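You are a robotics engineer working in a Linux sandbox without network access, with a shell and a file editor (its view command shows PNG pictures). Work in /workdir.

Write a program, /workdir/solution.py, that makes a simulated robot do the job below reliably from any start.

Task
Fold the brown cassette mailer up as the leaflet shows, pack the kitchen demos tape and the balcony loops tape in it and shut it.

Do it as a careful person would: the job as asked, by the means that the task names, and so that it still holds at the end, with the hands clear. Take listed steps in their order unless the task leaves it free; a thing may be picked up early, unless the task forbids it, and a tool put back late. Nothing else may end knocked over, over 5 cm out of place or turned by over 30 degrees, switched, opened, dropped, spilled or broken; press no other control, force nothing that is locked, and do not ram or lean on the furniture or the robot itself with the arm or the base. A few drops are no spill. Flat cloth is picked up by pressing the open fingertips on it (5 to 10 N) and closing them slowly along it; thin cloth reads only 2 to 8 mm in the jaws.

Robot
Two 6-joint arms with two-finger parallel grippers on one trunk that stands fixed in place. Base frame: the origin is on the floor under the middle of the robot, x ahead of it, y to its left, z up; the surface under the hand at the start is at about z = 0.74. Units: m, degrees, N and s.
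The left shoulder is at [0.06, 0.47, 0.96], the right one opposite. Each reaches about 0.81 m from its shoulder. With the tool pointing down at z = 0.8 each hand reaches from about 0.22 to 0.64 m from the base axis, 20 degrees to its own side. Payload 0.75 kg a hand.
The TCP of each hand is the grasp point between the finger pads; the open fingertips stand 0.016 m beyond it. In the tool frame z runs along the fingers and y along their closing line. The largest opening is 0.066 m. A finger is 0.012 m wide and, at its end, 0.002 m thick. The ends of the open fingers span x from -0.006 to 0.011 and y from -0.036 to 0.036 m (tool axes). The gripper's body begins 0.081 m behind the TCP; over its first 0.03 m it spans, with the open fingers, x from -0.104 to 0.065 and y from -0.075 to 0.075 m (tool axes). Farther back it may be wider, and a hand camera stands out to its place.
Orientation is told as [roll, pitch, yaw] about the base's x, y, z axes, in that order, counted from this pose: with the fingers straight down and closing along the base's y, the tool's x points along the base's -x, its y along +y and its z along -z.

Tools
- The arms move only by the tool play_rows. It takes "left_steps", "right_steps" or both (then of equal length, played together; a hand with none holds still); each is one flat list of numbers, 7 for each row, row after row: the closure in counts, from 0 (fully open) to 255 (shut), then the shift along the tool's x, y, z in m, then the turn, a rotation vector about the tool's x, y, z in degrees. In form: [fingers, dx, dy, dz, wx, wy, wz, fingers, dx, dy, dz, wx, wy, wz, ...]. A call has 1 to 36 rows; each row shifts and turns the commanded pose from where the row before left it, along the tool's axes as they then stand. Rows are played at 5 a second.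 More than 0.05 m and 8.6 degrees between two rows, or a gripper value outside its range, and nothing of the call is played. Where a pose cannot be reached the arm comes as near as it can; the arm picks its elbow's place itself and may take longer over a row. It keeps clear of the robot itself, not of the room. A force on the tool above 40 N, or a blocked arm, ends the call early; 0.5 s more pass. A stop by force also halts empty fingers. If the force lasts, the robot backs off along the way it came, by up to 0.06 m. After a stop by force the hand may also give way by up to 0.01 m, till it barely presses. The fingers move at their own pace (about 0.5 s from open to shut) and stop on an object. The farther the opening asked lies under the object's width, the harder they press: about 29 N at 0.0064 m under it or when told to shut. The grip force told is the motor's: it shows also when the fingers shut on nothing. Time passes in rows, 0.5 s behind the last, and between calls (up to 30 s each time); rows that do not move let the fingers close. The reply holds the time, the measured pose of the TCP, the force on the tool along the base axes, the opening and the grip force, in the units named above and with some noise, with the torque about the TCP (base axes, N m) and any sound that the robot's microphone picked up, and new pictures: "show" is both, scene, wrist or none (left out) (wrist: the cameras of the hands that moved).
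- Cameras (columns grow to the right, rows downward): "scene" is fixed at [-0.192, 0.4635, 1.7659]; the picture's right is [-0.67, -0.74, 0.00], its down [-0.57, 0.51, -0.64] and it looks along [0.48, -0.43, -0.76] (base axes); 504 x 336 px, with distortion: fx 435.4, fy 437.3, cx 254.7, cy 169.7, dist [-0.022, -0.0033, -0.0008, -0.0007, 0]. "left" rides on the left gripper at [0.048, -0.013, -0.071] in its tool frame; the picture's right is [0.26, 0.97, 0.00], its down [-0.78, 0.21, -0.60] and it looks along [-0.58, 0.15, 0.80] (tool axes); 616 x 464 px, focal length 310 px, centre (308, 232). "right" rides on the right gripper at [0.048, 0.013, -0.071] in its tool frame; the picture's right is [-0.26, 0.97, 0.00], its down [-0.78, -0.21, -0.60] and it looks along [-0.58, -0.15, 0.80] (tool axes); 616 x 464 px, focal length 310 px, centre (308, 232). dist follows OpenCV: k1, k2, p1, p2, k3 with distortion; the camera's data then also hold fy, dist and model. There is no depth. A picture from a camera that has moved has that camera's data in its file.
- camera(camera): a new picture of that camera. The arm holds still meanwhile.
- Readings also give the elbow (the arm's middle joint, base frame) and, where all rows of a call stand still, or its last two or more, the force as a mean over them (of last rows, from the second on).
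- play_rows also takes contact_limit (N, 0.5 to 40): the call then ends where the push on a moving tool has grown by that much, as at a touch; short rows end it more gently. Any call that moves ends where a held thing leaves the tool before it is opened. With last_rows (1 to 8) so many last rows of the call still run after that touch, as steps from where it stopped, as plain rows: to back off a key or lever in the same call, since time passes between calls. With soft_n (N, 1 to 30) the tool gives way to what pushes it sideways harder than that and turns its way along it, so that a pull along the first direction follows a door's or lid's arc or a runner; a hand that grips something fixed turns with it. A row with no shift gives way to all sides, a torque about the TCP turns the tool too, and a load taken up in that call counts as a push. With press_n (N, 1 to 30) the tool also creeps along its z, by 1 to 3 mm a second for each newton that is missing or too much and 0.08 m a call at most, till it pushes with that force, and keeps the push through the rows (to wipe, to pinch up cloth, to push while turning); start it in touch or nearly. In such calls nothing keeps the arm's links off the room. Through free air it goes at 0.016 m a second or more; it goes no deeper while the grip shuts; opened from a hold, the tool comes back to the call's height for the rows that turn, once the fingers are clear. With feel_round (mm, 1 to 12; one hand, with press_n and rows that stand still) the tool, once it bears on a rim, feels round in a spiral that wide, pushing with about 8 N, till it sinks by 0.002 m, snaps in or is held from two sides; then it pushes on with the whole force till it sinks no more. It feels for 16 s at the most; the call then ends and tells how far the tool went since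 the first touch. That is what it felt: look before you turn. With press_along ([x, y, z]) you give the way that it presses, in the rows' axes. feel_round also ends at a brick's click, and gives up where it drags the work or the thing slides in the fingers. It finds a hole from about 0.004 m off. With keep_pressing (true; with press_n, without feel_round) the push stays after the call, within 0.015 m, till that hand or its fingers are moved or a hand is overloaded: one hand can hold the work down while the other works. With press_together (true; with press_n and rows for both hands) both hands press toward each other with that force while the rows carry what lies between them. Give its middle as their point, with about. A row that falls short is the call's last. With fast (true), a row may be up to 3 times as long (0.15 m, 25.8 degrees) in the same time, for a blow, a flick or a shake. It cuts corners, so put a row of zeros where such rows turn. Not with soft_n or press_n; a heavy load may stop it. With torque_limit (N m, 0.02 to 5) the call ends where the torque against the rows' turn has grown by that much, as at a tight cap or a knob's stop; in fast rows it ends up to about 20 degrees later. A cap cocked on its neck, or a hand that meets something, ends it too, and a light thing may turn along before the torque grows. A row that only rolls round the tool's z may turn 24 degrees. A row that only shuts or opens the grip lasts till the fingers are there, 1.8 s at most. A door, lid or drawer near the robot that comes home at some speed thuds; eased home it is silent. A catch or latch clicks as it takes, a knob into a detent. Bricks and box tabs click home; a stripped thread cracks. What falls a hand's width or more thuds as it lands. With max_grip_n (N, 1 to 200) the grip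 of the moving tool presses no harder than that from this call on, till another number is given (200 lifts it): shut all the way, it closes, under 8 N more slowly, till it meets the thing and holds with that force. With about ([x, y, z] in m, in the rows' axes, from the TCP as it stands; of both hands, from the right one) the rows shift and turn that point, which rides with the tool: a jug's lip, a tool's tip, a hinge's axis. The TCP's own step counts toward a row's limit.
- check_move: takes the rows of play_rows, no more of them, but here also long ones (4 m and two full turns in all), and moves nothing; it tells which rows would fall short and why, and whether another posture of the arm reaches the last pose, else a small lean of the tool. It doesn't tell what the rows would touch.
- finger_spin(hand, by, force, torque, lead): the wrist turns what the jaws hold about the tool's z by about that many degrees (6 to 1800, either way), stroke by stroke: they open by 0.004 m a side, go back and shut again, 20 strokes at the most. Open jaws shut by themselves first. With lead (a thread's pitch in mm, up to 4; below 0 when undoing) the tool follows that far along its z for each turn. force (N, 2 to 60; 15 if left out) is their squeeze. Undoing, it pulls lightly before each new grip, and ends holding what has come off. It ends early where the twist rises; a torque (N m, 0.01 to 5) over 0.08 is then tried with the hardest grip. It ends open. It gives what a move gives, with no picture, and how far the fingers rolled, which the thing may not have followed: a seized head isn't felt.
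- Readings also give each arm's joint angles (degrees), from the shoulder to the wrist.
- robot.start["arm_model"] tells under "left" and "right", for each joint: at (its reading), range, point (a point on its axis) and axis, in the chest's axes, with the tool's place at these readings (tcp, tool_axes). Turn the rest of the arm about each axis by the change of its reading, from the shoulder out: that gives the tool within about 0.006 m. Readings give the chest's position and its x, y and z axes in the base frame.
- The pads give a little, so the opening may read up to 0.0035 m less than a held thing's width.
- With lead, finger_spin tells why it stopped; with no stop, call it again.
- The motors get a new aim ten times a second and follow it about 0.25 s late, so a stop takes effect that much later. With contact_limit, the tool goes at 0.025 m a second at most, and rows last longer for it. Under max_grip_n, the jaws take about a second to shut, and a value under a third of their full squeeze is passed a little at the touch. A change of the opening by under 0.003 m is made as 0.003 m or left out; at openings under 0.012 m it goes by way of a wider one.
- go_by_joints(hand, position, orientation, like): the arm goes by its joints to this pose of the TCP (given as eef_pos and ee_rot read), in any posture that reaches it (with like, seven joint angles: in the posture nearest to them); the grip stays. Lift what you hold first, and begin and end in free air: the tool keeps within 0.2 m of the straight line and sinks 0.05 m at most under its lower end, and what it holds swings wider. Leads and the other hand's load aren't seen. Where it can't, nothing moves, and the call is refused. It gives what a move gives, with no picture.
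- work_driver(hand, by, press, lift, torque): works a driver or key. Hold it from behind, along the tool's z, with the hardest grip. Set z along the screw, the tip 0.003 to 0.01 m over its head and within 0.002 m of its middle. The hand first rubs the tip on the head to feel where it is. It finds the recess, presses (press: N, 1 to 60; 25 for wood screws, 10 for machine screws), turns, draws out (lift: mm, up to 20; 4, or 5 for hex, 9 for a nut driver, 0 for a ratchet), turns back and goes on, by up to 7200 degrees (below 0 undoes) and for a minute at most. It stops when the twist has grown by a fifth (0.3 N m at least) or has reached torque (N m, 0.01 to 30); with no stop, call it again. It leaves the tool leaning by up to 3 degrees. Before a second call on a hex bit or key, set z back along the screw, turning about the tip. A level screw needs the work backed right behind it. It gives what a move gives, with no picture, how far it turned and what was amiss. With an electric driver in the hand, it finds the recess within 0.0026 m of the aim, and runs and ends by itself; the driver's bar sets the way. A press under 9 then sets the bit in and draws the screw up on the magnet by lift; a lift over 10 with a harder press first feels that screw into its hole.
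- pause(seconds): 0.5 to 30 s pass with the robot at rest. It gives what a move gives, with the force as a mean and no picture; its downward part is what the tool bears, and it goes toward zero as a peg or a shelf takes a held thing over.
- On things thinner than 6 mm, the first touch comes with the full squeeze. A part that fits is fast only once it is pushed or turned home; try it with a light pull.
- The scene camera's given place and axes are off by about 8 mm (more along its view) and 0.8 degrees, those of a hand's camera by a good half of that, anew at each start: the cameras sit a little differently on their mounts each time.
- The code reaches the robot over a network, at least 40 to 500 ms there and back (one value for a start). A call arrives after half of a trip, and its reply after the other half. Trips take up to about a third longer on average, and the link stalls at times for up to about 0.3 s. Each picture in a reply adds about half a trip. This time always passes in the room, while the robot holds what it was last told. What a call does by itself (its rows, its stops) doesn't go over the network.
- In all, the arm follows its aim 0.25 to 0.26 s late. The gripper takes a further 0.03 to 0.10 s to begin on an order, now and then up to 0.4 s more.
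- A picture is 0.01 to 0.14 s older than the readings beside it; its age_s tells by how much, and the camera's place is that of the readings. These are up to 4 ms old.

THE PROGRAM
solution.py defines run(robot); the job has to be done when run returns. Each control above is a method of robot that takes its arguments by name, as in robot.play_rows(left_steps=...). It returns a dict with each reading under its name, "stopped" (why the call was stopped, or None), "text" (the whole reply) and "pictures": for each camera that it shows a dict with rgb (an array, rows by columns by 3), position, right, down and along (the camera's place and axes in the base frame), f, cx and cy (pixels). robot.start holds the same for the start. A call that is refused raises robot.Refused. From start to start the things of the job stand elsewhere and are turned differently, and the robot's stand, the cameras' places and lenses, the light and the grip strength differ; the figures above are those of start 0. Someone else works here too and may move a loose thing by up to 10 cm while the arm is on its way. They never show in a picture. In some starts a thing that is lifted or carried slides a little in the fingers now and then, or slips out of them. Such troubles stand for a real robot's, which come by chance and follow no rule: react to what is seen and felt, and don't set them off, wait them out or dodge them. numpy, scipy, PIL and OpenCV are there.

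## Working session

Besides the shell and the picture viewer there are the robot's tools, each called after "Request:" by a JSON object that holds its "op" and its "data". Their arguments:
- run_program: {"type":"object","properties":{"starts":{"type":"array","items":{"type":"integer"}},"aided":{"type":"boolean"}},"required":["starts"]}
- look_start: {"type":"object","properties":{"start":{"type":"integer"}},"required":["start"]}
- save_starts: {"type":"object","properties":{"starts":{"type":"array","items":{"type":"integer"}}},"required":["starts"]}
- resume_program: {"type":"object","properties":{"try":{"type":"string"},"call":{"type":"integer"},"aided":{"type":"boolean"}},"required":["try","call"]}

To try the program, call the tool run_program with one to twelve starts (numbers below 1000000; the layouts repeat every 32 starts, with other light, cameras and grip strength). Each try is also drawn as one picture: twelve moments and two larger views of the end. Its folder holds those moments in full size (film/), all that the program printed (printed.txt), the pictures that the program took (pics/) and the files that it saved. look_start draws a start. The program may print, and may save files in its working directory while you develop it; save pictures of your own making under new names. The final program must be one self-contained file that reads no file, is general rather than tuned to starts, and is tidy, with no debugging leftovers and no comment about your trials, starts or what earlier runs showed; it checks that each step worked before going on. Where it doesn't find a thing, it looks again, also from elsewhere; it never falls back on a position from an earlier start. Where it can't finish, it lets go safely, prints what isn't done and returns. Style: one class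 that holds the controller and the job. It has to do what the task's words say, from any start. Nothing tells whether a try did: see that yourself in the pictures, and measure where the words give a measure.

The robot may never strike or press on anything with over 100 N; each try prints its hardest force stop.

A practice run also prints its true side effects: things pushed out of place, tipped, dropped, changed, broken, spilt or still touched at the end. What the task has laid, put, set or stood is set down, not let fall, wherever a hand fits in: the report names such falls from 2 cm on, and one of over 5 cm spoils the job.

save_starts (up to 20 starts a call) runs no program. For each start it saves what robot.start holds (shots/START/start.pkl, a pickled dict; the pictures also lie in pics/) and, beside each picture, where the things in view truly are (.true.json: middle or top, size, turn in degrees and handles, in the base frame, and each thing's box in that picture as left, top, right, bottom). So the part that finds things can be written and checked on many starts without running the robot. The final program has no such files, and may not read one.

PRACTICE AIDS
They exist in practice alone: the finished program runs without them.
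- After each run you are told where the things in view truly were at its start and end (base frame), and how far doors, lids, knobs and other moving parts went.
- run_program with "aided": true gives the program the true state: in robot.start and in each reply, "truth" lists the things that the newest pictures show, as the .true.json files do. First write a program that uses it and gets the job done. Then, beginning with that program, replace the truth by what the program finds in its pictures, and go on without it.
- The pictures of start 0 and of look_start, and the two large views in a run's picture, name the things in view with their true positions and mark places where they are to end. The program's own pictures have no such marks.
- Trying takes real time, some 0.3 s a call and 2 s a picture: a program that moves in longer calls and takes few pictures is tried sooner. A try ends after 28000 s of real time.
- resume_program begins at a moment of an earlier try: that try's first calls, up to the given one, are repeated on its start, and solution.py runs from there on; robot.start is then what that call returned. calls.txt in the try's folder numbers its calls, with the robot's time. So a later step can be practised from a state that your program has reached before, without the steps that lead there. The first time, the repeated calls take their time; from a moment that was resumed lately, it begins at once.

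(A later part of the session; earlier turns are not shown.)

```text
truly, at the start (base frame, m): brown cassette mailer middle [0.298, 0.127, 0.741], turned -71.0 degrees; kitchen demos tape middle [0.387, -0.116, 0.784], turned -94.0 degrees; brown cassette mailer inside top [0.302, 0.128, 0.743], turned -71.0 degrees; balcony loops tape middle [0.381, -0.196, 0.784], turned -94.0 degrees; tape stand middle [0.384, -0.156, 0.753], turned -94.0 degrees; brown cassette mailer right inner wall middle [0.355, -0.04, 0.741], turned to 0.0 degrees (shut 90.0, open 0.0); brown cassette mailer back wall middle [0.375, 0.153, 0.741], turned to -0.0 degrees (shut 90.0, open 0.0); brown cassette mailer right wall top middle [0.345, -0.01, 0.741], turned to 0.0 degrees (shut 90.0, open 0.0); brown cassette mailer left back ear middle [0.34, 0.25, 0.741], turned to 0.0 degrees (shut 90.0, open 0.0); brown cassette mailer left outer wall middle [0.261, 0.233, 0.741], turned to -0.0 degrees (shut 90.0, open 0.0); brown cassette mailer right outer wall middle [0.335, 0.02, 0.741], turned to -0.0 degrees (shut 90.0, open 0.0); brown cassette mailer right front ear middle [0.256, 0.003, 0.741], turned to -0.0 degrees (shut 90.0, open 0.0); brown cassette mailer front wall middle [0.221, 0.1, 0.741], turned to 0.0 degrees (shut 90.0, open 0.0); brown cassette mailer right back ear middle [0.407, 0.055, 0.741], turned to 0.0 degrees (shut 90.0, open 0.0); brown cassette mailer lid middle [0.451, 0.179, 0.741], turned to -0.0 degrees (shut 90.0, open 0.0); brown cassette mailer left wall top middle [0.251, 0.264, 0.741], turned to 0.0 degrees (shut 90.0, open 0.0)
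truly, at the end (base frame, m): brown cassette mailer middle [0.35, 0.115, 0.742], turned -102.0 degrees; brown cassette mailer right lid wing middle [0.333, 0.025, 0.816], turned to -18.0 degrees (shut 90.0, open 0.0); brown cassette mailer left wall top middle [0.367, 0.194, 0.8], turned to 87.1 degrees (shut 90.0, open 0.0); brown cassette mailer right wall top middle [0.333, 0.037, 0.799], turned to 95.0 degrees (shut 90.0, open 0.0); brown cassette mailer left lid wing middle [0.362, 0.186, 0.789], turned to 92.1 degrees (shut 90.0, open 0.0); brown cassette mailer lid middle [0.352, 0.115, 0.81], turned to 77.4 degrees (shut 90.0, open 0.0); brown cassette mailer left outer wall middle [0.368, 0.197, 0.771], turned to 89.5 degrees (shut 90.0, open 0.0); brown cassette mailer left inner wall middle [0.366, 0.19, 0.771], turned to 92.2 degrees (shut 90.0, open 0.0); brown cassette mailer right outer wall middle [0.332, 0.034, 0.771], turned to 89.5 degrees (shut 90.0, open 0.0); brown cassette mailer tuck flap middle [0.302, 0.126, 0.795], turned to 99.6 degrees (shut 90.0, open 0.0); brown cassette mailer front wall middle [0.298, 0.127, 0.77], turned to 89.3 degrees (shut 90.0, open 0.0); brown cassette mailer back wall middle [0.401, 0.104, 0.771], turned to 90.9 degrees (shut 90.0, open 0.0); tape stand middle [0.384, -0.157, 0.753], turned -94.0 degrees; mailer leaflet middle [0.727, 0.158, 0.873], turned -91.0 degrees; blue synth plug middle [0.52, -0.306, 0.747], turned -90.0 degrees; blue synth plug middle [0.52, -0.331, 0.747], turned -90.0 degrees
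truly, parts that move: brown cassette mailer right inner wall turns from 90 (shut) to 0 (open) degrees: 0 at the start, 0 to 108.9 on the way, 85.2 at the end; brown cassette mailer back wall turns from 90 (shut) to 0 (open) degrees: -0 at the start, -0.1 to 133.5 on the way, 90.9 at the end; brown cassette mailer right wall top turns from 90 (shut) to 0 (open) degrees: 0 at the start, 0 to 99.1 on the way, 95 at the end; brown cassette mailer left back ear turns from 90 (shut) to 0 (open) degrees: 0 at the start, -21.8 to 144.2 on the way, 89.5 at the end; brown cassette mailer left outer wall turns from 90 (shut) to 0 (open) degrees: -0 at the start, -0 to 90.4 on the way, 89.5 at the end; brown cassette mailer right outer wall turns from 90 (shut) to 0 (open) degrees: -0 at the start, -0 to 90.5 on the way, 89.5 at the end; brown cassette mailer right front ear turns from 90 (shut) to 0 (open) degrees: -0 at the start, -22.7 to 143.9 on the way, 89.4 at the end; brown cassette mailer front wall turns from 90 (shut) to 0 (open) degrees: 0 at the start, 0 to 144.6 on the way, 89.3 at the end
Done: both tapes are packed and the mailer is shut.

start 141: the program ran to its end; ended at 1519 s after 536 calls; force stops 0; side effects: none; picture: runs/109_start141/film.png
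truly, at the start (base frame, m): brown cassette mailer middle [0.303, 0.15, 0.741], turned -94.0 degrees; kitchen demos tape middle [0.406, -0.125, 0.784], turned -75.0 degrees; brown cassette mailer inside top [0.307, 0.15, 0.743], turned -94.0 degrees; balcony loops tape middle [0.426, -0.202, 0.784], turned -75.0 degrees; brown cassette mailer back wall middle [0.385, 0.145, 0.741], turned to -0.0 degrees (shut 90.0, open 0.0); brown cassette mailer left back ear middle [0.39, 0.248, 0.741], turned to 0.0 degrees (shut 90.0, open 0.0); brown cassette mailer left lid wing middle [0.471, 0.233, 0.741], turned to 0.0 degrees (shut 90.0, open 0.0); brown cassette mailer lid middle [0.464, 0.14, 0.741], turned to -0.0 degrees (shut 90.0, open 0.0); tape stand middle [0.416, -0.163, 0.753], turned -75.0 degrees; brown cassette mailer left outer wall middle [0.31, 0.262, 0.741], turned to -0.0 degrees (shut 90.0, open 0.0); brown cassette mailer right inner wall middle [0.292, -0.026, 0.741], turned to 0.0 degrees (shut 90.0, open 0.0); brown cassette mailer left wall top middle [0.312, 0.295, 0.741], turned to 0.0 degrees (shut 90.0, open 0.0); brown cassette mailer tuck flap middle [0.54, 0.135, 0.741], turned to -0.0 degrees (shut 90.0, open 0.0); brown cassette mailer right back ear middle [0.377, 0.042, 0.741], turned to 0.0 degrees (shut 90.0, open 0.0); brown cassette mailer right lid wing middle [0.459, 0.047, 0.741], turned to 0.0 degrees (shut 90.0, open 0.0); brown cassette mailer right wall top middle [0.294, 0.005, 0.741], turned to 0.0 degrees (shut 90.0, open 0.0)
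truly, at the end (base frame, m): brown cassette mailer left wall top middle [0.372, 0.194, 0.8], turned to 88.6 degrees (shut 90.0, open 0.0); brown cassette mailer right wall top middle [0.336, 0.038, 0.799], turned to 90.9 degrees (shut 90.0, open 0.0); brown cassette mailer left lid wing middle [0.371, 0.184, 0.776], turned to 94.0 degrees (shut 90.0, open 0.0); brown cassette mailer right lid wing middle [0.339, 0.047, 0.776], turned to 93.9 degrees (shut 90.0, open 0.0); brown cassette mailer left outer wall middle [0.372, 0.197, 0.771], turned to 89.5 degrees (shut 90.0, open 0.0); brown cassette mailer right outer wall middle [0.335, 0.034, 0.771], turned to 89.5 degrees (shut 90.0, open 0.0); brown cassette mailer left inner wall middle [0.371, 0.19, 0.771], turned to 90.7 degrees (shut 90.0, open 0.0); brown cassette mailer right inner wall middle [0.336, 0.041, 0.771], turned to 88.4 degrees (shut 90.0, open 0.0); brown cassette mailer lid middle [0.354, 0.116, 0.797], turned to 91.4 degrees (shut 90.0, open 0.0); brown cassette mailer front wall middle [0.302, 0.128, 0.77], turned to 89.3 degrees (shut 90.0, open 0.0); brown cassette mailer tuck flap middle [0.305, 0.127, 0.769], turned to 88.1 degrees (shut 90.0, open 0.0); brown cassette mailer back wall middle [0.404, 0.104, 0.771], turned to 91.1 degrees (shut 90.0, open 0.0); tape stand middle [0.416, -0.164, 0.753], turned -75.0 degrees
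truly, parts that move: brown cassette mailer back wall turns from 90 (shut) to 0 (open) degrees: -0 at the start, -0.1 to 133.3 on the way, 91.1 at the end; brown cassette mailer left back ear turns from 90 (shut) to 0 (open) degrees: 0 at the start, -20.3 to 145.3 on the way, 89.5 at the end; brown cassette mailer left lid wing turns from 90 (shut) to 0 (open) degrees: 0 at the start, -0.7 to 160.4 on the way, 94 at the end; brown cassette mailer lid turns from 90 (shut) to 0 (open) degrees: -0 at the start, -3.6 to 91.5 on the way, 91.4 at the end; brown cassette mailer left outer wall turns from 90 (shut) to 0 (open) degrees: -0 at the start, -0 to 90.4 on the way, 89.5 at the end; brown cassette mailer right inner wall turns from 90 (shut) to 0 (open) degrees: 0 at the start, 0 to 106.8 on the way, 88.4 at the end; brown cassette mailer left wall top turns from 90 (shut) to 0 (open) degrees: 0 at the start, 0 to 98.9 on the way, 88.6 at the end; brown cassette mailer tuck flap turns from 90 (shut) to 0 (open) degrees: -0 at the start, -0.4 to 129.9 on the way, 88.1 at the end
Done: both tapes are packed and the mailer is shut.
```

```bash
cd /workdir; ls runs/109_start140 runs/109_start140/film runs/109_start140/pics | head -120; cat runs/109_start140/printed.txt; wc -l src/*.py solution.py
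```

```text
runs/109_start140:
calls.txt
film
film.png
pics
printed.txt
solution.py

runs/109_start140/film:
00_0s.png
01_44s.png
02_83s.png
03_126s.png
04_184s.png
05_286s.png
06_357s.png
07_560s.png
08_821s.png
09_1020s.png
10_1211s.png
11_1431s.png

runs/109_start140/pics:
000_left.json
000_left.png
000_right.json
000_right.png
000_scene.json
000_scene.png
006_left.json
006_left.png
007_right.json
007_right.png
011_left.json
011_left.png
014_left.json
014_left.png
016_left.json
016_left.png
019_left.json
019_left.png
021_left.json
021_left.png
024_left.json
024_left.png
026_left.json
026_left.png
029_left.json
029_left.png
031_left.json
031_left.png
034_left.json
034_left.png
038_right.json
038_right.png
041_right.json
041_right.png
044_right.json
044_right.png
046_right.json
046_right.png
049_right.json
049_right.png
051_right.json
051_right.png
054_right.json
054_right.png
056_right.json
056_right.png
059_right.json
059_right.png
063_left.json
063_left.png
064_right.json
064_right.png
078_left.json
078_left.png
079_right.json
079_right.png
098_left.json
098_left.png
099_right.json
099_right.png
115_left.json
115_left.png
116_right.json
116_right.png
132_left.json
132_left.png
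133_right.json
133_right.png
157_left.json
157_left.png
158_right.json
158_right.png
171_left.json
171_left.png
172_right.json
172_right.png
190_left.json
190_left.png
191_right.json
191_right.png
211_left.json
211_left.png
212_right.json
212_right.png
247_left.json
247_left.png
248_right.json
248_right.png
278_left.json
278_left.png
279_right.json
279_right.png
305_left.json
305_left.png
306_right.json
306_right.png
348_left.json
Done: both tapes are packed and the mailer is shut.
   472 src/a_geo.py
    24 src/a_plan.py
   342 src/b_ctl.py
   734 src/c_job.py
  1572 solution.py
  3144 total
```

```bash
cd /workdir; cat src/c_job.py
```

```text
    # ------------------------------------------------------------ the flat blank and the long walls

    def offset_from(self, station):
        """How far the mailer is from a place: the distance, with 2 mm counted for each degree."""
        error = twist(inv(place(*station)) @ self.box)
        return np.hypot(norm(error[:2]), 2 * error[5])

    def drag(self, x, y):
        """Slide the mailer to a place under the left fingertips, first of all away from the tapes."""
        h, start = "left", self.box
        T = aim(h, (30, 45, 3.5), -90, -8, 15) if self.angles["back"] < 20 else aim(h, (-25, 70, 3.5), -90, 5, 15)
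        self.swing(h, up(T, 90), 0)
        self.approach(h, up(T, 5))
        self.move(h, T, step=2)
        self.press(h, 11)
        self.move(h, hold=1)
        course = [place(*point, yaw_of(start)) for point in ((start[0, 3], (start[1, 3] + y) / 2), (x, y))]
        self.move(h, *[inv(start) @ box @ T for box in course], step=7, hold=1)
        self.box = course[-1]
        self.press(h, 0)
        self.move(h, up(T, 6), up(T, 90))

    def lift_ear(self, wall):
        """Pin the wall under one fingertip and curl its left ear up with the other, so that it can be gripped."""
        h, ear, length = "left", f"left {wall} ear", 46.8
        rest = max(self.angles[ear], 0)
        top, squeeze = (34, 6) if rest < 6 else (60, 7)
        inset = 64 - length * cos(rest)

        def pinned(tilt, z, opening=OPEN):
            return by_finger(shift(76 if wall == "back" else -76, 80 - inset, z) @ turn(x=tilt) @ DOWN, opening, -1)

        rise, run = length * sin(top), inset + length * cos(top)
        span = np.hypot(rise, run)
        tilt = np.degrees(np.arctan2(rise, run) - np.arcsin(.6 * length * sin(rest) / span))
        self.swing(h, pinned(-1.7, 70), OPEN)
        self.approach(h, pinned(-1.7, 6))
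        self.move(h, pinned(-1.7, 2.5), step=2)
        self.press(h, 25, -1)
        self.move(h, hold=1)
        self.move(h, opening=span - 4, hold=2, max_grip_n=squeeze)
        self.move(h, *[pinned(a, 2.5, 64 + (span - 64) * (a / tilt) ** 2)
                       for a in np.linspace(2, tilt, int(tilt / 4) + 1)], hold=1)
        self.press(h, 0)
        self.move(h, pinned(tilt, 5, span))
        self.move(h, pinned(tilt, 5) @ shift(y=2), opening=OPEN, hold=1, max_grip_n=200)
        self.angles[ear] = max(rest, .6 * (top - 14))
        self.move(h, back(self.goal(h), 30), up(back(self.goal(h), 30), 70))

    def carry(self, station, *hands):
        """Carry the mailer to a place, just clear of the table, with the hands that are on it."""
        way = inv(self.box) @ place(*station)
        self.track({h: [(move @ self.goal(h), self.arms[h].opening) for move in (shift(z=4), up(way, 4), way)]
                    for h in hands}, step=12, angle=3, hold=1)
        self.box = place(*station)

    def take_ear(self, wall, grip, height, flipped=False):
        """Take a wall's left ear as it stands, and bring it into this grip."""
        h = "left"
        T = pose(spot(f"left {wall} ear", self.angles, 76 if wall == "back" else -76, 106, 3.5), grip[:3, :3])
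        self.swing(h, up(back(T, 35), height), 28, flipped)
        self.approach(h, back(T, 35))
        self.move(h, T, step=8, hold=1)
        self.move(h, *[between(T, grip, t) for t in (.01, .2, .5, 1)], opening=0, hold=1)
        self.check_grip(h, "the ear", 1, 5)

    def leave_ear(self, height):
        T = back(self.goal("left"), 30)
        self.move("left", opening=24, hold=2)
        self.move("left", back(self.goal("left"), 15), up(T, 50), up(T, height))

    def fold_wall(self, wall, station, next_station):
        """Bend the back or front wall well past upright by its left ear, then carry the mailer on by it."""
        h, ear, now = "left", f"left {wall} ear", self.angles[wall]
        x, heading, ear_angles, most, rest = WALL_FOLDS[wall]

        def grip(angle, ear_angle=None):
            ear_angle = np.interp(angle, (0, 45, 90, 130, 150), ear_angles) if ear_angle is None else ear_angle
            return clamp(ear, {wall: angle, ear: ear_angle}, x, 106, heading, -1)

        if now < 20 and norm(self.box[:2, 3] - station[:2]) > 35:
            return self.drag(*station[:2])
        if now < 20 and self.angles[ear] < 20:
            return self.lift_ear(wall)
        if now < 20 and self.offset_from(station) > 14:
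            self.take_ear(wall, clamp(ear, {ear: 50}, x, 106, -90 - max(yaw_of(self.box), 0) / 2, -1), 80)
            self.carry(station, h)
            self.angles[ear] = 30
            return self.leave_ear(80)
        self.take_ear(wall, grip(now), 130 if wall == "back" else 80, flipped=wall == "back")
        self.move(h, *[grip(a) for a in (5, 20, 45, 60, 75, 90, 110, 120, 130, most) if a > now], angle=4)
        self.angles.update({wall: rest, ear: 0})
        self.check_grip(h, "the ear", 1, 5)
        self.call("pause", seconds=30)
        self.move(h, grip(130), grip(110), grip(rest + 11), grip(rest + 3, 0), angle=5)
        self.carry(next_station, h)
        self.leave_ear(170)

    # ------------------------------------------------------------ ears and sides

    def front_grip(self, h, angle=88):
        y, lean, face = (27, 29, -1) if h == "left" else (19, 36, 1)
        return clamp("front", {"front": angle}, -76, SIGN[h] * y, -SIGN[h] * lean, SIGN[h] * face)

    def hold_front(self, h, station):
        """Take the front wall, set it upright and hold the mailer down by it at the given place."""
        T = self.front_grip(h, self.angles["front"])
        self.swing(h, up(back(T, 60), 40), 30)
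        self.approach(h, back(T, 45))
        self.move(h, T, step=12, hold=1)
        self.move(h, opening=0, hold=2)
        self.check_grip(h, "the front wall", 1, 5)
        if self.offset_from(station) > 15:
            self.carry(station, h)
        self.move(h, self.front_grip(h), angle=3)
        self.angles["front"] = 88
        self.press(h, 8)
        self.move(h, hold=1)

    def release_front(self, h):
        T = self.front_grip(h)
        self.press(h, 0)
        self.move(h, T)
        self.move(h, opening=25, hold=2)
        self.move(h, back(T, 50), up(back(T, 70), 80))

    def sweep_ear(self, h, wall):
        """Push an ear round with the closed fingertips, far enough for it to stay square."""
        ear, wall_angle = f"{h} {wall} ear", self.angles[wall]
        first, last = np.array(EAR_POSTURES[ear])

        def behind(angle, gap=5, y=117):
            point = spot(ear, {wall: wall_angle, ear: angle}, 84.5 if wall == "back" else -84.5, y * SIGN[h], -gap)
            return aim(h, point, *first + (last - first) * np.clip(angle / 146, 0, 1))

        now = min(self.angles[ear], 60)
        beside = behind(now, 22, 134)
        self.swing(h, up(back(beside, 70), 30), 0)
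        self.move(h, back(beside, 50), beside, behind(now, 22), step=15, hold=1)
        self.move(h, *[behind(a) for a in (now, 15, 30, 50, 70, 90, 110, 125, 146) if a >= now], step=8, hold=1)
        self.angles[ear] = 82
        self.call("pause", seconds=30)
        self.move(h, *[behind(a) for a in (125, 105, 85, 70)], step=8)
        self.move(h, back(behind(65), 40), up(back(behind(65), 80), 40))

    def ears_in(self, h):
        return min(self.angles[f"{h} {wall} ear"] for wall in ("front", "back")) > 68

    def fold_ears(self, h):
        if self.offset_from(EAR_STATION) > 25:
            self.stand_by("right")
            self.hold_front("left", EAR_STATION)
            return self.release_front("left")
        self.stand_by(h)
        self.hold_front(OTHER[h], EAR_STATION)
        for wall in ("front", "back"):
            if self.angles[f"{h} {wall} ear"] <= 68:
                self.sweep_ear(h, wall)
        self.stand_by(h)
        self.release_front(OTHER[h])

    def stand_by(self, h):
        self.swing(h, inv(self.box) @ aim(h, (330, self.box[1, 3] + 260 if h == "left" else -250, 1000)))

    def under_side(self, h, total, opening=0, lean=0, gap=0):
        """The pose in which one finger bears on a side's last panel when its creases add up to total."""
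        x, outs, fores, yaws = SIDE_POSTURES[h]
        progress = np.interp(total, (0, 75, 138, 207), (0, .3, .7, 1))
        out = np.interp(total, (0, 75, 138, 180, 207, 240, 270), (*outs, outs[-1], 10, 3, 0)) + lean
        slant = np.clip(112 - out - total, 0, 90)
        y = 203 - np.interp(total, (80, 138, 180, 200, 220, 235), (26, 18, 14, 12, 6, 1)) * cos(slant)
        gap += 1 + 26 * sin(slant) + min(3, .3 * slant)
        point = spot(f"{h} inner", side_angles(h, total), x, SIGN[h] * y, -gap)
        T = aim(h, point, 180 + np.interp(progress, (0, 1), yaws), np.interp(progress, (0, 1), fores), out)
        return by_finger(T, opening, SIGN[h])

    def scoop_side(self, h, grip, tilt):
        """Tip the mailer up by the other hand's grip, get under the side, and set the mailer down again."""
        holder, s = OTHER[h], SIGN[h]
        now = np.clip(self.angles[f"{h} outer"], 0, 60)

        def tipped(k):
            return turn(x=s * tilt * k, about=(0, -83.3 * s, 0))

        self.press(holder, 0)
        self.move(holder, *[tipped(k) @ grip for k in (.25, .5, .75, 1)], step=10, angle=3)
        T = tipped(1) @ self.under_side(h, now, 0, tilt + now, 6)
        self.swing(h, shift(0, 40 * s, 78) @ T, 0)
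        self.move(h, shift(0, 40 * s, 18) @ T, T, step=15, hold=1)
        self.press(holder, 9)
        shares = np.linspace(1, 0, 7)
        self.track({holder: [(tipped(k) @ grip, 0) for k in shares],
                    h: [(tipped(k) @ self.under_side(h, 75 + (now - 75) * k, 0, (tilt + now) * k), 0)
                        for k in shares]}, step=8, angle=4)
        self.angles.update(side_angles(h, 75))

    def raise_right_side(self):
        """Lift the right side, bring the mailer within the right hand's reach, and crease the side to stay half up."""
        h = "right"
        self.stand_by(h)
        if self.side_low(h):
            self.hold_front("left", EAR_STATION)
            self.scoop_side(h, self.front_grip("left"), 25)
            self.press("left", 0)
            self.carry(RIGHT_STATION, "left", h)
            self.press("left", 10)
            self.move("left", hold=1)
            self.move(h, *[self.under_side(h, total) for total in (95, 115, 138, 160)], step=6, angle=4, hold=2)
            self.call("pause", seconds=20)
            self.move(h, *[self.under_side(h, total) for total in (138, 115, 95, 75)],
                      self.under_side(h, 75, gap=8), step=10, angle=4)
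            self.angles.update({"right outer": 51, "right top": 30, "right inner": 2})
            self.move(h, up(back(self.goal(h), 40), 40))
            self.stand_by(h)
        else:
            self.hold_front("left", RIGHT_STATION)
        self.release_front("left")

    def square_back(self):
        """Press the left fingertips on the left back ear and draw the back wall upright by it."""
        h, ear = "left", "left back ear"

        def on_ear(angle):
            point = spot(ear, {"back": angle, ear: min(self.angles[ear] - 4, 80)}, 99, 115, 1.5)
            return aim(h, point - (6, 0, 2), 90, 0, 50) @ shift(8.4, 0, 10)

        course = [on_ear(angle) for angle in np.linspace(self.angles["back"], 90, 7)]
        self.swing(h, up(back(course[0], 40), 50), 0)
        self.approach(h, up(course[0], 12))
        self.move(h, course[0], step=4)
        self.press(h, 11)
        self.move(h, course[0], *course, step=8, hold=3)
        self.bear_down(h)
        self.angles["back"] = 90

    def ease_back(self):
        """Let the back wall lean out a little from its stop, where it would catch the top of the rolling side."""
        h = "left"
        self.bear_down(h)
        T = shift(2.3, 0, 1.8) @ self.tip(h, self.joints(h))
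        self.press(h, 4)
        self.approach(h, T)

    def reach_side(self, h):
        """Roll a side that stands half up on to level; one that has sprung back is taken between the fingers."""
        if h not in self.creased:
            T = self.under_side(h, 75, gap=12)
            self.swing(h, up(back(T, 40), 40), 0)
            self.move(h, back(T, 40), T, step=15)
            return self.roll_over(h, 75, 95, 115, 138, 160, 180)

        def over(y, z, out, opening):
            T = aim(h, (SIDE_POSTURES[h][0], SIGN[h] * y, z), 212, 0, out)
            return by_finger(T, opening, SIGN[h]), opening

        T, opening = over(108, 100, 18, 20)
        self.swing(h, shift(-30, 30 * SIGN[h], 30) @ T, opening)
        self.approach(h, T, step=15)
        self.track({h: [over(96, 80, 22, 45), over(82, 66, 26, 64), over(66, 64, 24, 60), over(53, 59, 18, 50),
                        over(45, 52, 14, 43)]}, step=6, hold=1)

    def roll_over(self, h, *totals):
        openings = np.interp(totals, (95, 115, 138, 160, 180, 195, 207, 240), (0, 20, 50, 60, 62, 57, 54, 40))
        inward = np.interp(totals, (95, 138, 180, 207, 238), (0, 8, 12, 8, 0)) * (h == "right")
        self.track({h: [(shift(y=y) @ self.under_side(h, total, w), w)
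                        for total, w, y in zip(totals, openings, inward)]}, step=5, angle=4, hold=1)

    def astride_side(self, h, opening, z):
        """The pose in which the outer finger lies along a side wall, and the other one is in the box."""
        T = self.under_side(h, 270, 10)
        T[1:3, 3] = SIGN[h] * (84.8 - opening / 2), z
        return T, opening

    def wipe_side(self, h, squeeze, pull):
        """Grip both walls high up and slide down; the outward pull loads the finger that takes the inner one along."""
        def astride(z):
            return self.astride_side(h, 10, z)[0]

        self.move(h, opening=16, hold=2)
        self.move(h, astride(36))
        self.move(h, opening=0, hold=11, max_grip_n=squeeze)
        self.press(h, 10 + squeeze)
        with suppress(Setback):
            self.move(h, shift(y=SIGN[h] * pull) @ astride(4), step=3, hold=3)
        self.press(h, 0)
        self.move(h, up(self.goal(h), max(self.held_up(h), 0) + 3), hold=1)
        self.move(h, astride(self.goal(h)[2, 3]), step=10, hold=2)

    def close_side(self, h):
        """Roll the inner wall down, squeeze it to the outer one and wipe it down until its tabs click home."""
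        astride, self.clicks = partial(self.astride_side, h), 0
        self.roll_over(h, *(214, 228, 238) if h in self.creased else (195, 207, 218, 228, 238))
        self.creased.append(h)
        self.press(h, 8, SIGN[h])
        self.track({h: [astride(33, 5), astride(27, 3.5)]}, step=3, angle=4, hold=2)
        self.press(h, 0)
        self.track({h: [astride(w, 4) for w in (24, 20, 16, 12, 8, 4)] + [(astride(6, 4)[0], 0)]}, step=8, hold=3)
        for squeeze, pull in 3 * [(18, 10), (20, 18), (16, 24), (21, 12)]:
            if self.clicks < 2 and 6 < self.width(h) < 22:
                self.wipe_side(h, squeeze, pull)
        locked = 7 < self.width(h) < 12 and self.clicks
        self.move(h, opening=22 if locked else OPEN, hold=4, max_grip_n=200)
< truncated lines 303-433 >
...)
        self.approach(h, poses[0])
        try:
            self.move(h, hold=9, **pressing)
            self.move(h, *poses[1:], step=4, angle=2, hold=2, **pressing)
        finally:
            self.take_stock()
        self.move(h, up(self.goal(h), 80))

    def tip_tape(self, face):
        """Pinch a lying tape between its left edge and its face, tip it up, and wedge it upright by closing further."""
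        h, hinge = "right", face @ shift(0, -TAPE[2] / 2, -TAPE[1])

        def pinch(angle, opening, gap=0):
            point = turn(x=angle) @ [0, TAPE[2] + 1 + gap, 4, 1] - [0, min(angle / 4, 5), 0, 0]
            tilt, fore = min(angle - 12, 56), np.interp(angle, (0, 42), (20, -4))
            T = inv(self.box) @ hinge @ pose(point) @ turn(x=tilt) @ aim(h, (0, 0, 0), 0, fore)
            return by_finger(T, opening, 1)

        self.swing(h, up(pinch(0, 63, 10), 70), 63)
        self.approach(h, up(pinch(0, 63, 10), 8))
        self.move(h, up(pinch(0, 63, -2), 8), step=3, hold=1)
        self.move(h, up(pinch(0, 63, -2), 1), step=2)
        self.press(h, 14, -1)
        self.move(h, hold=1)
        self.move(h, opening=46, hold=7, max_grip_n=7)
        self.check_grip(h, "the fallen tape", 49, 65)
        span = self.width(h)
        hinge = hinge @ shift(y=(span - 63) / 2 - 2)
        self.move(h, *[pinch(angle, span) for angle in range(3, 70, 3)], hold=1)
        self.press(h, 10, 1)
        self.track({h: [(pinch(angle, opening), opening) for angle, opening in ((71, 47), (75, 38), (82, 28))]},
                   step=1.5, hold=2, max_grip_n=15)
        self.track({h: [(pinch(90, 36), 36)]}, step=2, hold=1, max_grip_n=200)
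        self.press(h, 0)
        self.move(h, up(self.goal(h), 10), up(back(self.goal(h), 20), 80), step=10)
        return hinge @ shift(0, -5 - TAPE[1] / 2, TAPE[2])

    def raise_tape(self, name, face):
        """Bring a fallen tape to free table beside the stand and set it on edge there; returns its top's pose."""
        h, slots = "right", list(self.slots.values()) or [face]
        stand = place(*np.mean(slots, 0)[:2, 3], yaw_of(slots[0])) @ shift(z=TAPE[1])
        x, y = (inv(stand) @ face)[:2, 3]
        side = 1 if y > -60 else -1
        free = stand @ shift(x, 145 if side > 0 else min(y, -130))
        if side > 0:
            free = free @ shift((325 - free[0, 3]) / free[0, 0])
        if free[1, 3] > -75:
            self.move_box(SPARE_STATION)
        for count in range(7):
            plane = place(*face[:2, 3], yaw_of(stand)) @ shift(z=TAPE[1])
            self.swing(h, inv(self.box) @ plane @ aim(h, (-35, -13, 150), 0, 0, 5), OPEN)
            patch, error = colour_patch([self.view(h)], TAPES[name], plane, (150, 150), TAPE[::2])
            if error[0] < -35:
                break
            face = plane @ patch
            x, y = (inv(stand) @ face)[:2, 3]
            along, across, *_, yaw = twist(inv(free) @ face)
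            if abs(along) < 25 and abs(across) < 12 and abs(yaw) < 20 and abs(error).max() < 8:
                return self.tip_tape(face)
            if abs(x) < 90 and abs(y) < 100 and count % 2 == 0:
                face = stand @ shift(x, 115 * side)
                self.sweep_stand(stand @ shift(x, y - 55 * side), face)
            else:
                self.slide_tape(face, free @ shift(along), free)
                face = free
        raise Setback(f"the fallen {name} could not be brought to a free place")

    def lay_tape(self, name, top, floor):
        """Stand a tape on its edge in the box, leaning forward, and let it down flat on the lower finger."""
        h, grip = "right", aim("right", (0, 0, -13), 0, 18)
        T = inv(self.box) @ top @ grip
        self.swing(h, up(T, 60), 44)
        self.approach(h, up(T, 25))
        self.move(h, T, step=10)
        self.move(h, opening=0, hold=2)
        self.check_grip(h, f"the {name}", 13, 20)

        def leaning(angle, height=0):
            return shift(36, 0, floor + height) @ turn(y=angle - 90) @ turn(z=90) @ shift(0, -8.5, 70) @ grip

        def under_rim(angle, pitch, depth, opening):
            point = (36 - 70 * cos(angle) + depth * cos(pitch) + opening / 2 * sin(pitch), 0,
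                     floor + 70 * sin(angle) - depth * sin(pitch) + opening / 2 * cos(pitch))
            return pose(point, leaning(pitch)[:3, :3]), opening

        self.move(h, up(T, 85), step=15)
        self.check_grip(h, f"the {name}", 13, 20)
        if self.offset_from(BOX_STATION) > 25:
            self.move_box(BOX_STATION)
        self.swing(h, shift(-50, -240, 110) @ leaning(58), angle=5)
        self.approach(h, shift(-40, -100, 90) @ leaning(55), shift(-20, 0, 75) @ leaning(53), leaning(52, 45),
                      leaning(50, 8), step=15)
        self.check_grip(h, f"the {name}", 13, 20)
        self.move(h, leaning(49, -1), step=3, hold=1)
        self.track({h: [under_rim(49, 49, 13, 17), under_rim(49, 50, 13, 26)]}, step=8, angle=4, hold=1)
        self.track({h: [under_rim(42, 59, 11, 30), under_rim(35, 68, 9, 35), under_rim(30, 76, 7, 40)]},
                   step=4, angle=4, hold=1)
        self.track({h: [under_rim(27, 77, 1, 40), under_rim(25, 77, -8, 40)]}, step=3, angle=4, hold=1)
        T = back(self.goal(h), 60)
        self.move(h, T, shift(-50, -20, 45) @ T, shift(-50, -120, 60) @ T)

    def centre_tape(self, name, offset, top):
        """Feel that a tape lies flat, and draw it to the middle of the back wall, clear of flap and wings."""
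        h = "right"
        T = shift(-12, offset[1], top + 1) @ turn(y=-20) @ turn(z=90) @ aim(h, (0, 0, 0), 0, 20)
        self.swing(h, shift(-80, -130, 130) @ T, 0)
        self.approach(h, back(T, 80), back(T, 20))
        self.move(h, T, step=4)
        self.press(h, 5)
        self.move(h, hold=2)
        flat = abs(self.held_up(h) + 1) < 6
        self.move(h, shift(np.clip(16 - offset[0], 0, 20), -offset[1]) @ T, step=2, hold=2)
        self.press(h, 0)
        T = back(self.goal(h), 85)
        self.move(h, up(self.goal(h), 5), T, shift(-40, -120, 45) @ T)
        if flat:
            self.packed.append(name)

    def pack_tape(self):
        """Take the next step with the tapes; one that has fallen waits until the stand is empty."""
        floor = CARD + TAPE[1] * len(self.packed)
        waiting = sorted((name for name in TAPES if name not in self.packed), key=self.fallen.count)
        if self.offset_from(BOX_STATION) > 25:
            return self.move_box(BOX_STATION)
        self.stand_by("left")
        for name in waiting:
            patch, error = colour_patch(self.views, TAPES[name], self.box @ shift(z=floor + TAPE[1]), (52, 76),
                                        TAPE[::2])
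            if error[0] > -60:
                return self.centre_tape(name, np.clip(patch[:2, 3], -20, 20) * (abs(error).max() < 14), floor + TAPE[1])
        name = waiting[0]
        top, standing = self.find_tape(name)
        if not standing:
            self.fallen.append(name)
            if len(waiting) > 1 and waiting[1] not in self.fallen:
                return
            top = self.raise_tape(name, top)
        self.lay_tape(name, top, floor)

    # ------------------------------------------------------------ the lid

    def crease_flap(self):
        h = "left"
        if self.offset_from(BOX_STATION) > 25:
            return self.move_box(BOX_STATION)

        def grip(angle):
            return clamp("flap", {**self.angles, "flap": angle}, 240, 36, -118, 1)

        now = self.angles["flap"]
        self.stand_by("right")
        self.swing(h, up(back(grip(now), 70), 20), 30)
        self.approach(h, back(grip(now), 45))
        self.move(h, grip(now), step=12, hold=1)
        self.move(h, opening=0, hold=2)
        self.check_grip(h, "the tuck flap", 1, 5)
        self.press(h, 10)
        self.move(h, hold=1)
        self.move(h, *[grip(a) for a in (15, 30, 45, 60, 75, 90, 110, 132) if a > now], angle=4, hold=1)
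        self.angles["flap"] = 76
        self.call("pause", seconds=30)
        self.move(h, grip(110), grip(90), grip(76), angle=4)
        self.press(h, 0)
        self.move(h, opening=20, hold=2)
        self.move(h, back(grip(76), 50), up(back(grip(76), 80), 40))

    def crease_wing(self, h):
        """Hold the front wall in the other hand and push a wing round until it stays square to the lid."""
        holder, wing, s = OTHER[h], f"{h} wing", SIGN[h]
        y, lean, face, duck = (-22, 8, -1, 16) if holder == "left" else (27, 38, 1, 0)
        T = clamp("front", WALLS_UP, -91, -s * y, s * lean, -s * face)
        way_in = [back(pose(T[:3, 3], (turn(y=-k * duck) @ T)[:3, :3]), distance)
                  for distance, k in ((60, 1), (32, 1), (10, 1), (0, .6), (0, 0))]
        way_in[0] = shift(-20, -40 * s, 20) @ way_in[0]
        stops, postures = list(WING_POSTURES[h]), np.array(list(WING_POSTURES[h].values()))

        def behind(angle, gap=4):
            lid = self.angles["lid"] + np.interp(angle, (0, 20, 60, 140), (0, 6, 6, -3))
            point = spot(wing, {**WALLS_UP, "lid": lid, wing: angle}, 155.5, 110 * s, -gap)
            return aim(h, point, *[np.interp(angle, stops, course) for course in postures.T])

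        self.stand_by(h)
        self.swing(holder, way_in[0], 30)
        self.approach(holder, way_in[1])
        self.move(holder, *way_in[2:], step=10, hold=1)
        self.move(holder, opening=0, hold=2)
        self.check_grip(holder, "the front wall", 1, 5)
        if self.offset_from(BOX_STATION) > 10:
            self.carry(BOX_STATION, holder)
        self.press(holder, 10)
        self.move(holder, hold=1)
        now = np.clip(self.angles[wing], 0, 70)
        self.swing(h, up(back(behind(now, 20), 60), 20), 0)
        self.move(h, back(behind(now, 20), 40), behind(now, 20), step=15, hold=1)
        self.move(h, *[behind(a) for a in (now, 15, 30, 50, 70, 90, 110, 125, 140, 155, stops[-1]) if a >= now],
                  step=8, hold=1)
        self.angles[wing] = 96
        self.call("pause", seconds=30)
        self.move(h, *[behind(a) for a in (140, 120, 100, 80, 62)], step=8)
        self.move(h, back(behind(60), 40), up(back(behind(60), 80), 40))
        self.press(holder, 0)
        self.move(holder, opening=26, hold=2)
        self.move(holder, *way_in[-2::-1], step=15)

    def shut_lid(self):
        """Straddle the corner of lid and flap, bring it down with the flap squeezed in, and press the lid home."""
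        h, now = "left", self.angles["lid"]

        def leaning(point, fore):
            return pose(point) @ turn(y=-fore) @ turn(x=-15) @ turn(z=-90) @ DOWN

        def astride(lid):
            flap = np.interp(lid - now, (0, 15), (self.angles["flap"], np.interp(lid, (15, 35, 54, 66, 70),
                                                                                 (86, 92, 116, 116, 110))))
            angles = {**WALLS_UP, "lid": lid, "flap": flap}
            a, b = spot("flap", angles, 244, 0), spot("lid", angles, 212 - np.interp(lid, (0, 8, 50), (8, 12, 28)), 0)
            return leaning((a + b) / 2, np.degrees(np.arctan2(b[2] - a[2], b[0] - a[0]))), norm(b - a)

        def on_lid(lid, opening, fore):
            return by_finger(leaning(spot("lid", {**WALLS_UP, "lid": lid}, 184, 0), fore), opening, 1), opening

        T, opening = astride(now)
        self.stand_by("right")
        self.swing(h, shift(0, 10, 40) @ T, opening + 8)
        self.approach(h, up(T, 10))
        self.move(h, T, step=3)
        self.press(h, 4, fore=1)
        self.track({h: [astride(a) for a in (now + 4, 15, 22, 28, 35, 42, 48, 54, 58, 62, 66, 70) if a >= now + 4]},
                   step=4, angle=4, hold=1)
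        self.track({h: [on_lid(71, 44, 28), on_lid(76, 56, 22)]}, step=4, angle=4, hold=1)
        self.press(h, 10, 1)
        self.track({h: [on_lid(a, 62, 15) for a in (80, 84, 87, 90)]}, step=4, angle=4, hold=2)
        self.press(h, 16, 1)
        self.move(h, hold=4)
        if self.held_up(h) > 7:
            raise Setback("the lid does not go down")
        self.angles.update(lid=90, flap=90)
        self.call("pause", seconds=10)
        self.press(h, 0)
        self.move(h, up(self.goal(h), 100))

    # ------------------------------------------------------------ the job

    def stages(self):
        """The job in order: what is to be done, its test, the step toward it, and the creases that this changes."""
        def at_least(panel, angle):
            return lambda: self.angles[panel] > angle

        for wall, stations in (("back", (BACK_STATION, FRONT_STATION)), ("front", (FRONT_STATION, EAR_STATION))):
            yield (f"{wall} wall up", at_least(wall, 66), partial(self.fold_wall, wall, *stations),
                   (wall, f"left {wall} ear"))
        for h in SIGN:
            yield (f"{h} ears in", partial(self.ears_in, h), partial(self.fold_ears, h),
                   ("back", "front", f"{h} back ear", f"{h} front ear"))
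        yield ("right side rolled", partial(self.side_done, "right"), self.fold_right_side,
               ("front", "back", "left front ear", "right outer"))
        yield "left side rolled", partial(self.side_done, "left"), self.fold_left_side, ("lid", "left outer")
        for count, which in enumerate(("first", "second")):
            yield f"{which} tape packed", lambda count=count: len(self.packed) > count, self.pack_tape, ("lid",)
        yield "tuck flap bent", at_least("flap", 65), self.crease_flap, ("lid", "flap")
        for h in SIGN:
            yield f"{h} wing bent", at_least(f"{h} wing", 60), partial(self.crease_wing, h), ("lid", f"{h} wing")
        yield "lid shut", at_least("lid", 87), self.shut_lid, ("lid", "flap")

    def succeeds(self, action, *arguments):
        try:
            action(*arguments)
        except Setback as setback:
            print(f"Setback: {setback}")
            self.let_go()
            return False
        return True

    def attain(self, done, step, changed):
        """Repeat a step, and look after each, until its test holds."""
        setbacks = 0
        for self.attempt in range(TRIES):
            if done() or setbacks == SETBACKS:
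                break
            setbacks += not self.succeeds(step)
            if not any(self.succeeds(self.look, changed) for _ in range(3)):
                raise Setback("the mailer could not be measured")
        if not done():
            raise Setback("it did not work in several tries")

    def run(self):
        stages = list(self.stages())
        try:
            self.calibrate()
            self.look()
            while stages:
                self.attain(*stages[0][1:])
                stages.pop(0)
            print("Done: both tapes are packed and the mailer is shut.")
        except Setback as setback:
            print(f"Stopped: {setback}. Not done: {', '.join(stage[0] for stage in stages)}.")
            self.let_go()


def run(robot):
    MailerPacker(robot).run()
```

View /workdir/runs/109_start140/film.png

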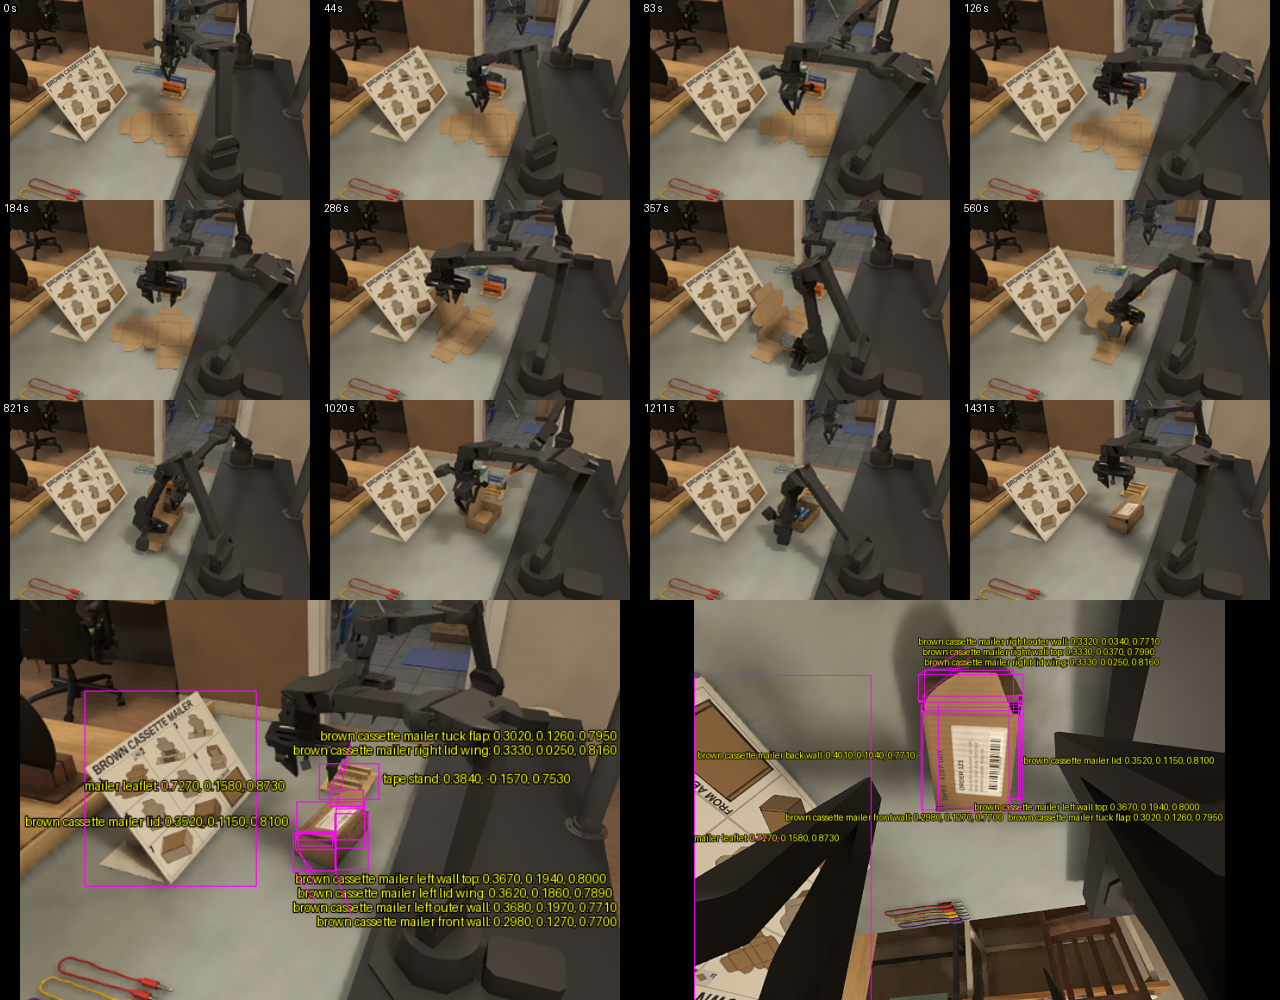

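```bash
cd /workdir; ls runs/109_start140/pics/*.png | tail -16; sed -n 300,436p src/c_job.py; cat mont.py
```

```text
runs/109_start140/pics/448_left.png
runs/109_start140/pics/449_right.png
runs/109_start140/pics/452_right.png
runs/109_start140/pics/454_right.png
runs/109_start140/pics/471_left.png
runs/109_start140/pics/472_right.png
runs/109_start140/pics/487_left.png
runs/109_start140/pics/488_right.png
runs/109_start140/pics/508_left.png
runs/109_start140/pics/509_right.png
runs/109_start140/pics/529_left.png
runs/109_start140/pics/530_right.png
runs/109_start140/pics/549_left.png
runs/109_start140/pics/550_right.png
runs/109_start140/pics/567_left.png
runs/109_start140/pics/568_right.png
                self.wipe_side(h, squeeze, pull)
        locked = 7 < self.width(h) < 12 and self.clicks
        self.move(h, opening=22 if locked else OPEN, hold=4, max_grip_n=200)
        self.move(h, astride(0, 100)[0], shift(-40, 50 * SIGN[h]) @ astride(0, 135)[0])
        if not locked:
            self.angles.update(states(f"{h} outer")[-2])
            raise Setback(f"the {h} inner wall did not click home")
        self.angles.update({**side_angles(h, 270), f"{h} front ear": 90, f"{h} back ear": 90})

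    def seat_side(self, h):
        """Press on the top of a side wall, so that its tabs are fully home."""
        aside = shift(-40, 50 * SIGN[h], 40)
        spots = [aim(h, (x, 77.5 * SIGN[h], 62), 78, 10) for x in (-15, 5, -30)]
        self.swing(h, aside @ spots[0], 0)
        for T in spots:
            self.approach(h, up(T, 8))
            self.move(h, T, step=3)
            self.press(h, 24)
            self.move(h, hold=3)
            self.press(h, 0)
            self.move(h, up(T, 15))
            if self.clicks >= 2:
                break
        self.seated.add(h)
        self.move(h, aside @ T)

    def side_low(self, h):
        return self.angles[f"{h} outer"] < 42 and h not in self.creased

    def side_up(self, h):
        return self.angles[f"{h} outer"] > 75 and self.angles[f"{h} top"] > 60

    def side_done(self, h):
        return self.side_up(h) and h in self.seated

    def fold_right_side(self):
        h = "right"
        if self.side_up(h):
            return self.seat_side(h)
        if self.side_low(h) or self.offset_from(RIGHT_STATION) > 20:
            return self.raise_right_side()
        self.stand_by(h)
        self.square_back()
        self.reach_side(h)
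        self.ease_back()
        self.box = self.box @ shift(y=5)  # The mailer gives way a little as its side is pushed up.
        self.close_side(h)
        self.press("left", 0)
        self.move("left", up(self.goal("left"), 15), up(back(self.goal("left"), 70), 50))
        self.seat_side(h)

    def hold_side(self, h, station):
        """Take a finished side wall, and the mailer by it to the given place."""
        T = aim(h, (-5, 80 * SIGN[h], 38), 0, 35)
        self.swing(h, shift(-20, 100 * SIGN[h] if h == "right" else 20, 80) @ T, 35)
        self.approach(h, up(T, 35))
        self.move(h, T, step=12)
        self.move(h, opening=0, hold=2)
        self.check_grip(h, "the side wall", 7, 12)
        if self.offset_from(station) > 10:
            self.carry(station, h)
        return T

    def release_side(self, h):
        T = back(self.goal(h), 45)
        self.press(h, 0)
        self.move(h, opening=30, hold=1)
        self.move(h, T, shift(0, -70 if h == "right" else 20, 20) @ T)

    def fold_left_side(self):
        h = "left"
        if self.side_up(h):
            return self.seat_side(h)
        self.stand_by(h)
        grip = self.hold_side("right", BOX_STATION)
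        self.press("right", 8)
        self.move("right", hold=1)
        if self.side_low(h):
            for wall in ("front", "back") if self.attempt or self.angles["left front ear"] < 80 else ("back",):
                self.sweep_ear(h, wall)
            self.scoop_side(h, grip, 15)
            self.roll_over(h, 75, 95, 115, 138, 160, 180)
        else:
            self.reach_side(h)
        self.release_side("right")
        self.close_side(h)
        self.seat_side(h)

    def move_box(self, station):
        """Carry the standing box to a place with the left hand."""
        self.hold_side("left", station)
        self.release_side("left")
        self.stand_by("left")

    # ------------------------------------------------------------ tapes

    def find_tape(self, name):
        """Find a tape from high up, then measure its spine from straight above; also tell whether it stands."""
        h, plane = "right", place(400, -220, 0) @ shift(z=79)

        def spine(T):
            self.swing(h, inv(self.box) @ T, OPEN)
            patch, error = colour_patch([self.view(h)], TAPES[name], plane, (220, 260), TAPE[:2])
            return plane @ patch, error

        for point in ((300, -180, 1000), (330, -280, 980), (280, -80, 1010), (260, -320, 1020)):
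            top, error = spine(aim(h, point))
            for _ in range(3):
                if error[0] < -70:
                    break
                top = pose(top[:3, 3]) @ turn(z=np.clip(yaw_of(top), -45, 45))
                was, (top, error) = top, spine(top @ aim(h, (-35, -13, 85)))
                if abs(error).max() < 9 and norm((top - was)[:3, 3]) < 12:
                    self.slots.setdefault(name, top)
                    return top, True
            if error[0] > -50 and error[1] > 20:
                return top, False
        raise Setback(f"the {name} is not to be seen")

    def sweep_stand(self, start, end):
        """Push a lying tape off the ribs of the stand by its edge, with the fingertips just above them."""
        h = "right"
        first, last = (inv(self.box) @ T @ aim(h, (0, 0, 16), 90, 0, 20) for T in (start, end))
        self.swing(h, up(first, 70), 50)
        self.approach(h, first)
        self.move(h, last, step=5, hold=1, contact_limit=25)
        self.move(h, up(last, 70))

    def slide_tape(self, face, *course):
        """Draw a lying tape through these places under both fingertips, which follow it down off the stand."""
        h = "right"
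        poses = [inv(self.box) @ T @ aim(h, (0, 0, 16), 90, 0, 12) for T in (face, *course)]
        pressing = dict(press_n=5, press_along=(-poses[0][2, :3]).tolist())
        self.swing(h, up(poses[0], 50), 50)
        self.approach(h, poses[0])
        try:
            self.move(h, hold=9, **pressing)
import sys
from PIL import Image, ImageDraw
# mont.py cols scale files...
cols=int(sys.argv[1]); sc=float(sys.argv[2]); fs=sys.argv[3:]
ims=[Image.open(f).convert('RGB') for f in fs]
ims=[i.resize((int(i.width*sc),int(i.height*sc)),Image.LANCZOS) for i in ims]
w=max(i.width for i in ims);h=max(i.height for i in ims)
W=Image.new('RGB',(w*cols,h*((len(ims)+cols-1)//cols)))
d=ImageDraw.Draw(W)
for k,i in enumerate(ims):
    W.paste(i,(w*(k%cols),h*(k//cols))); d.text((w*(k%cols)+3,h*(k//cols)+3),fs[k].split('/')[-1],fill=(255,255,0))
W.save('/workdir/m.png')
```

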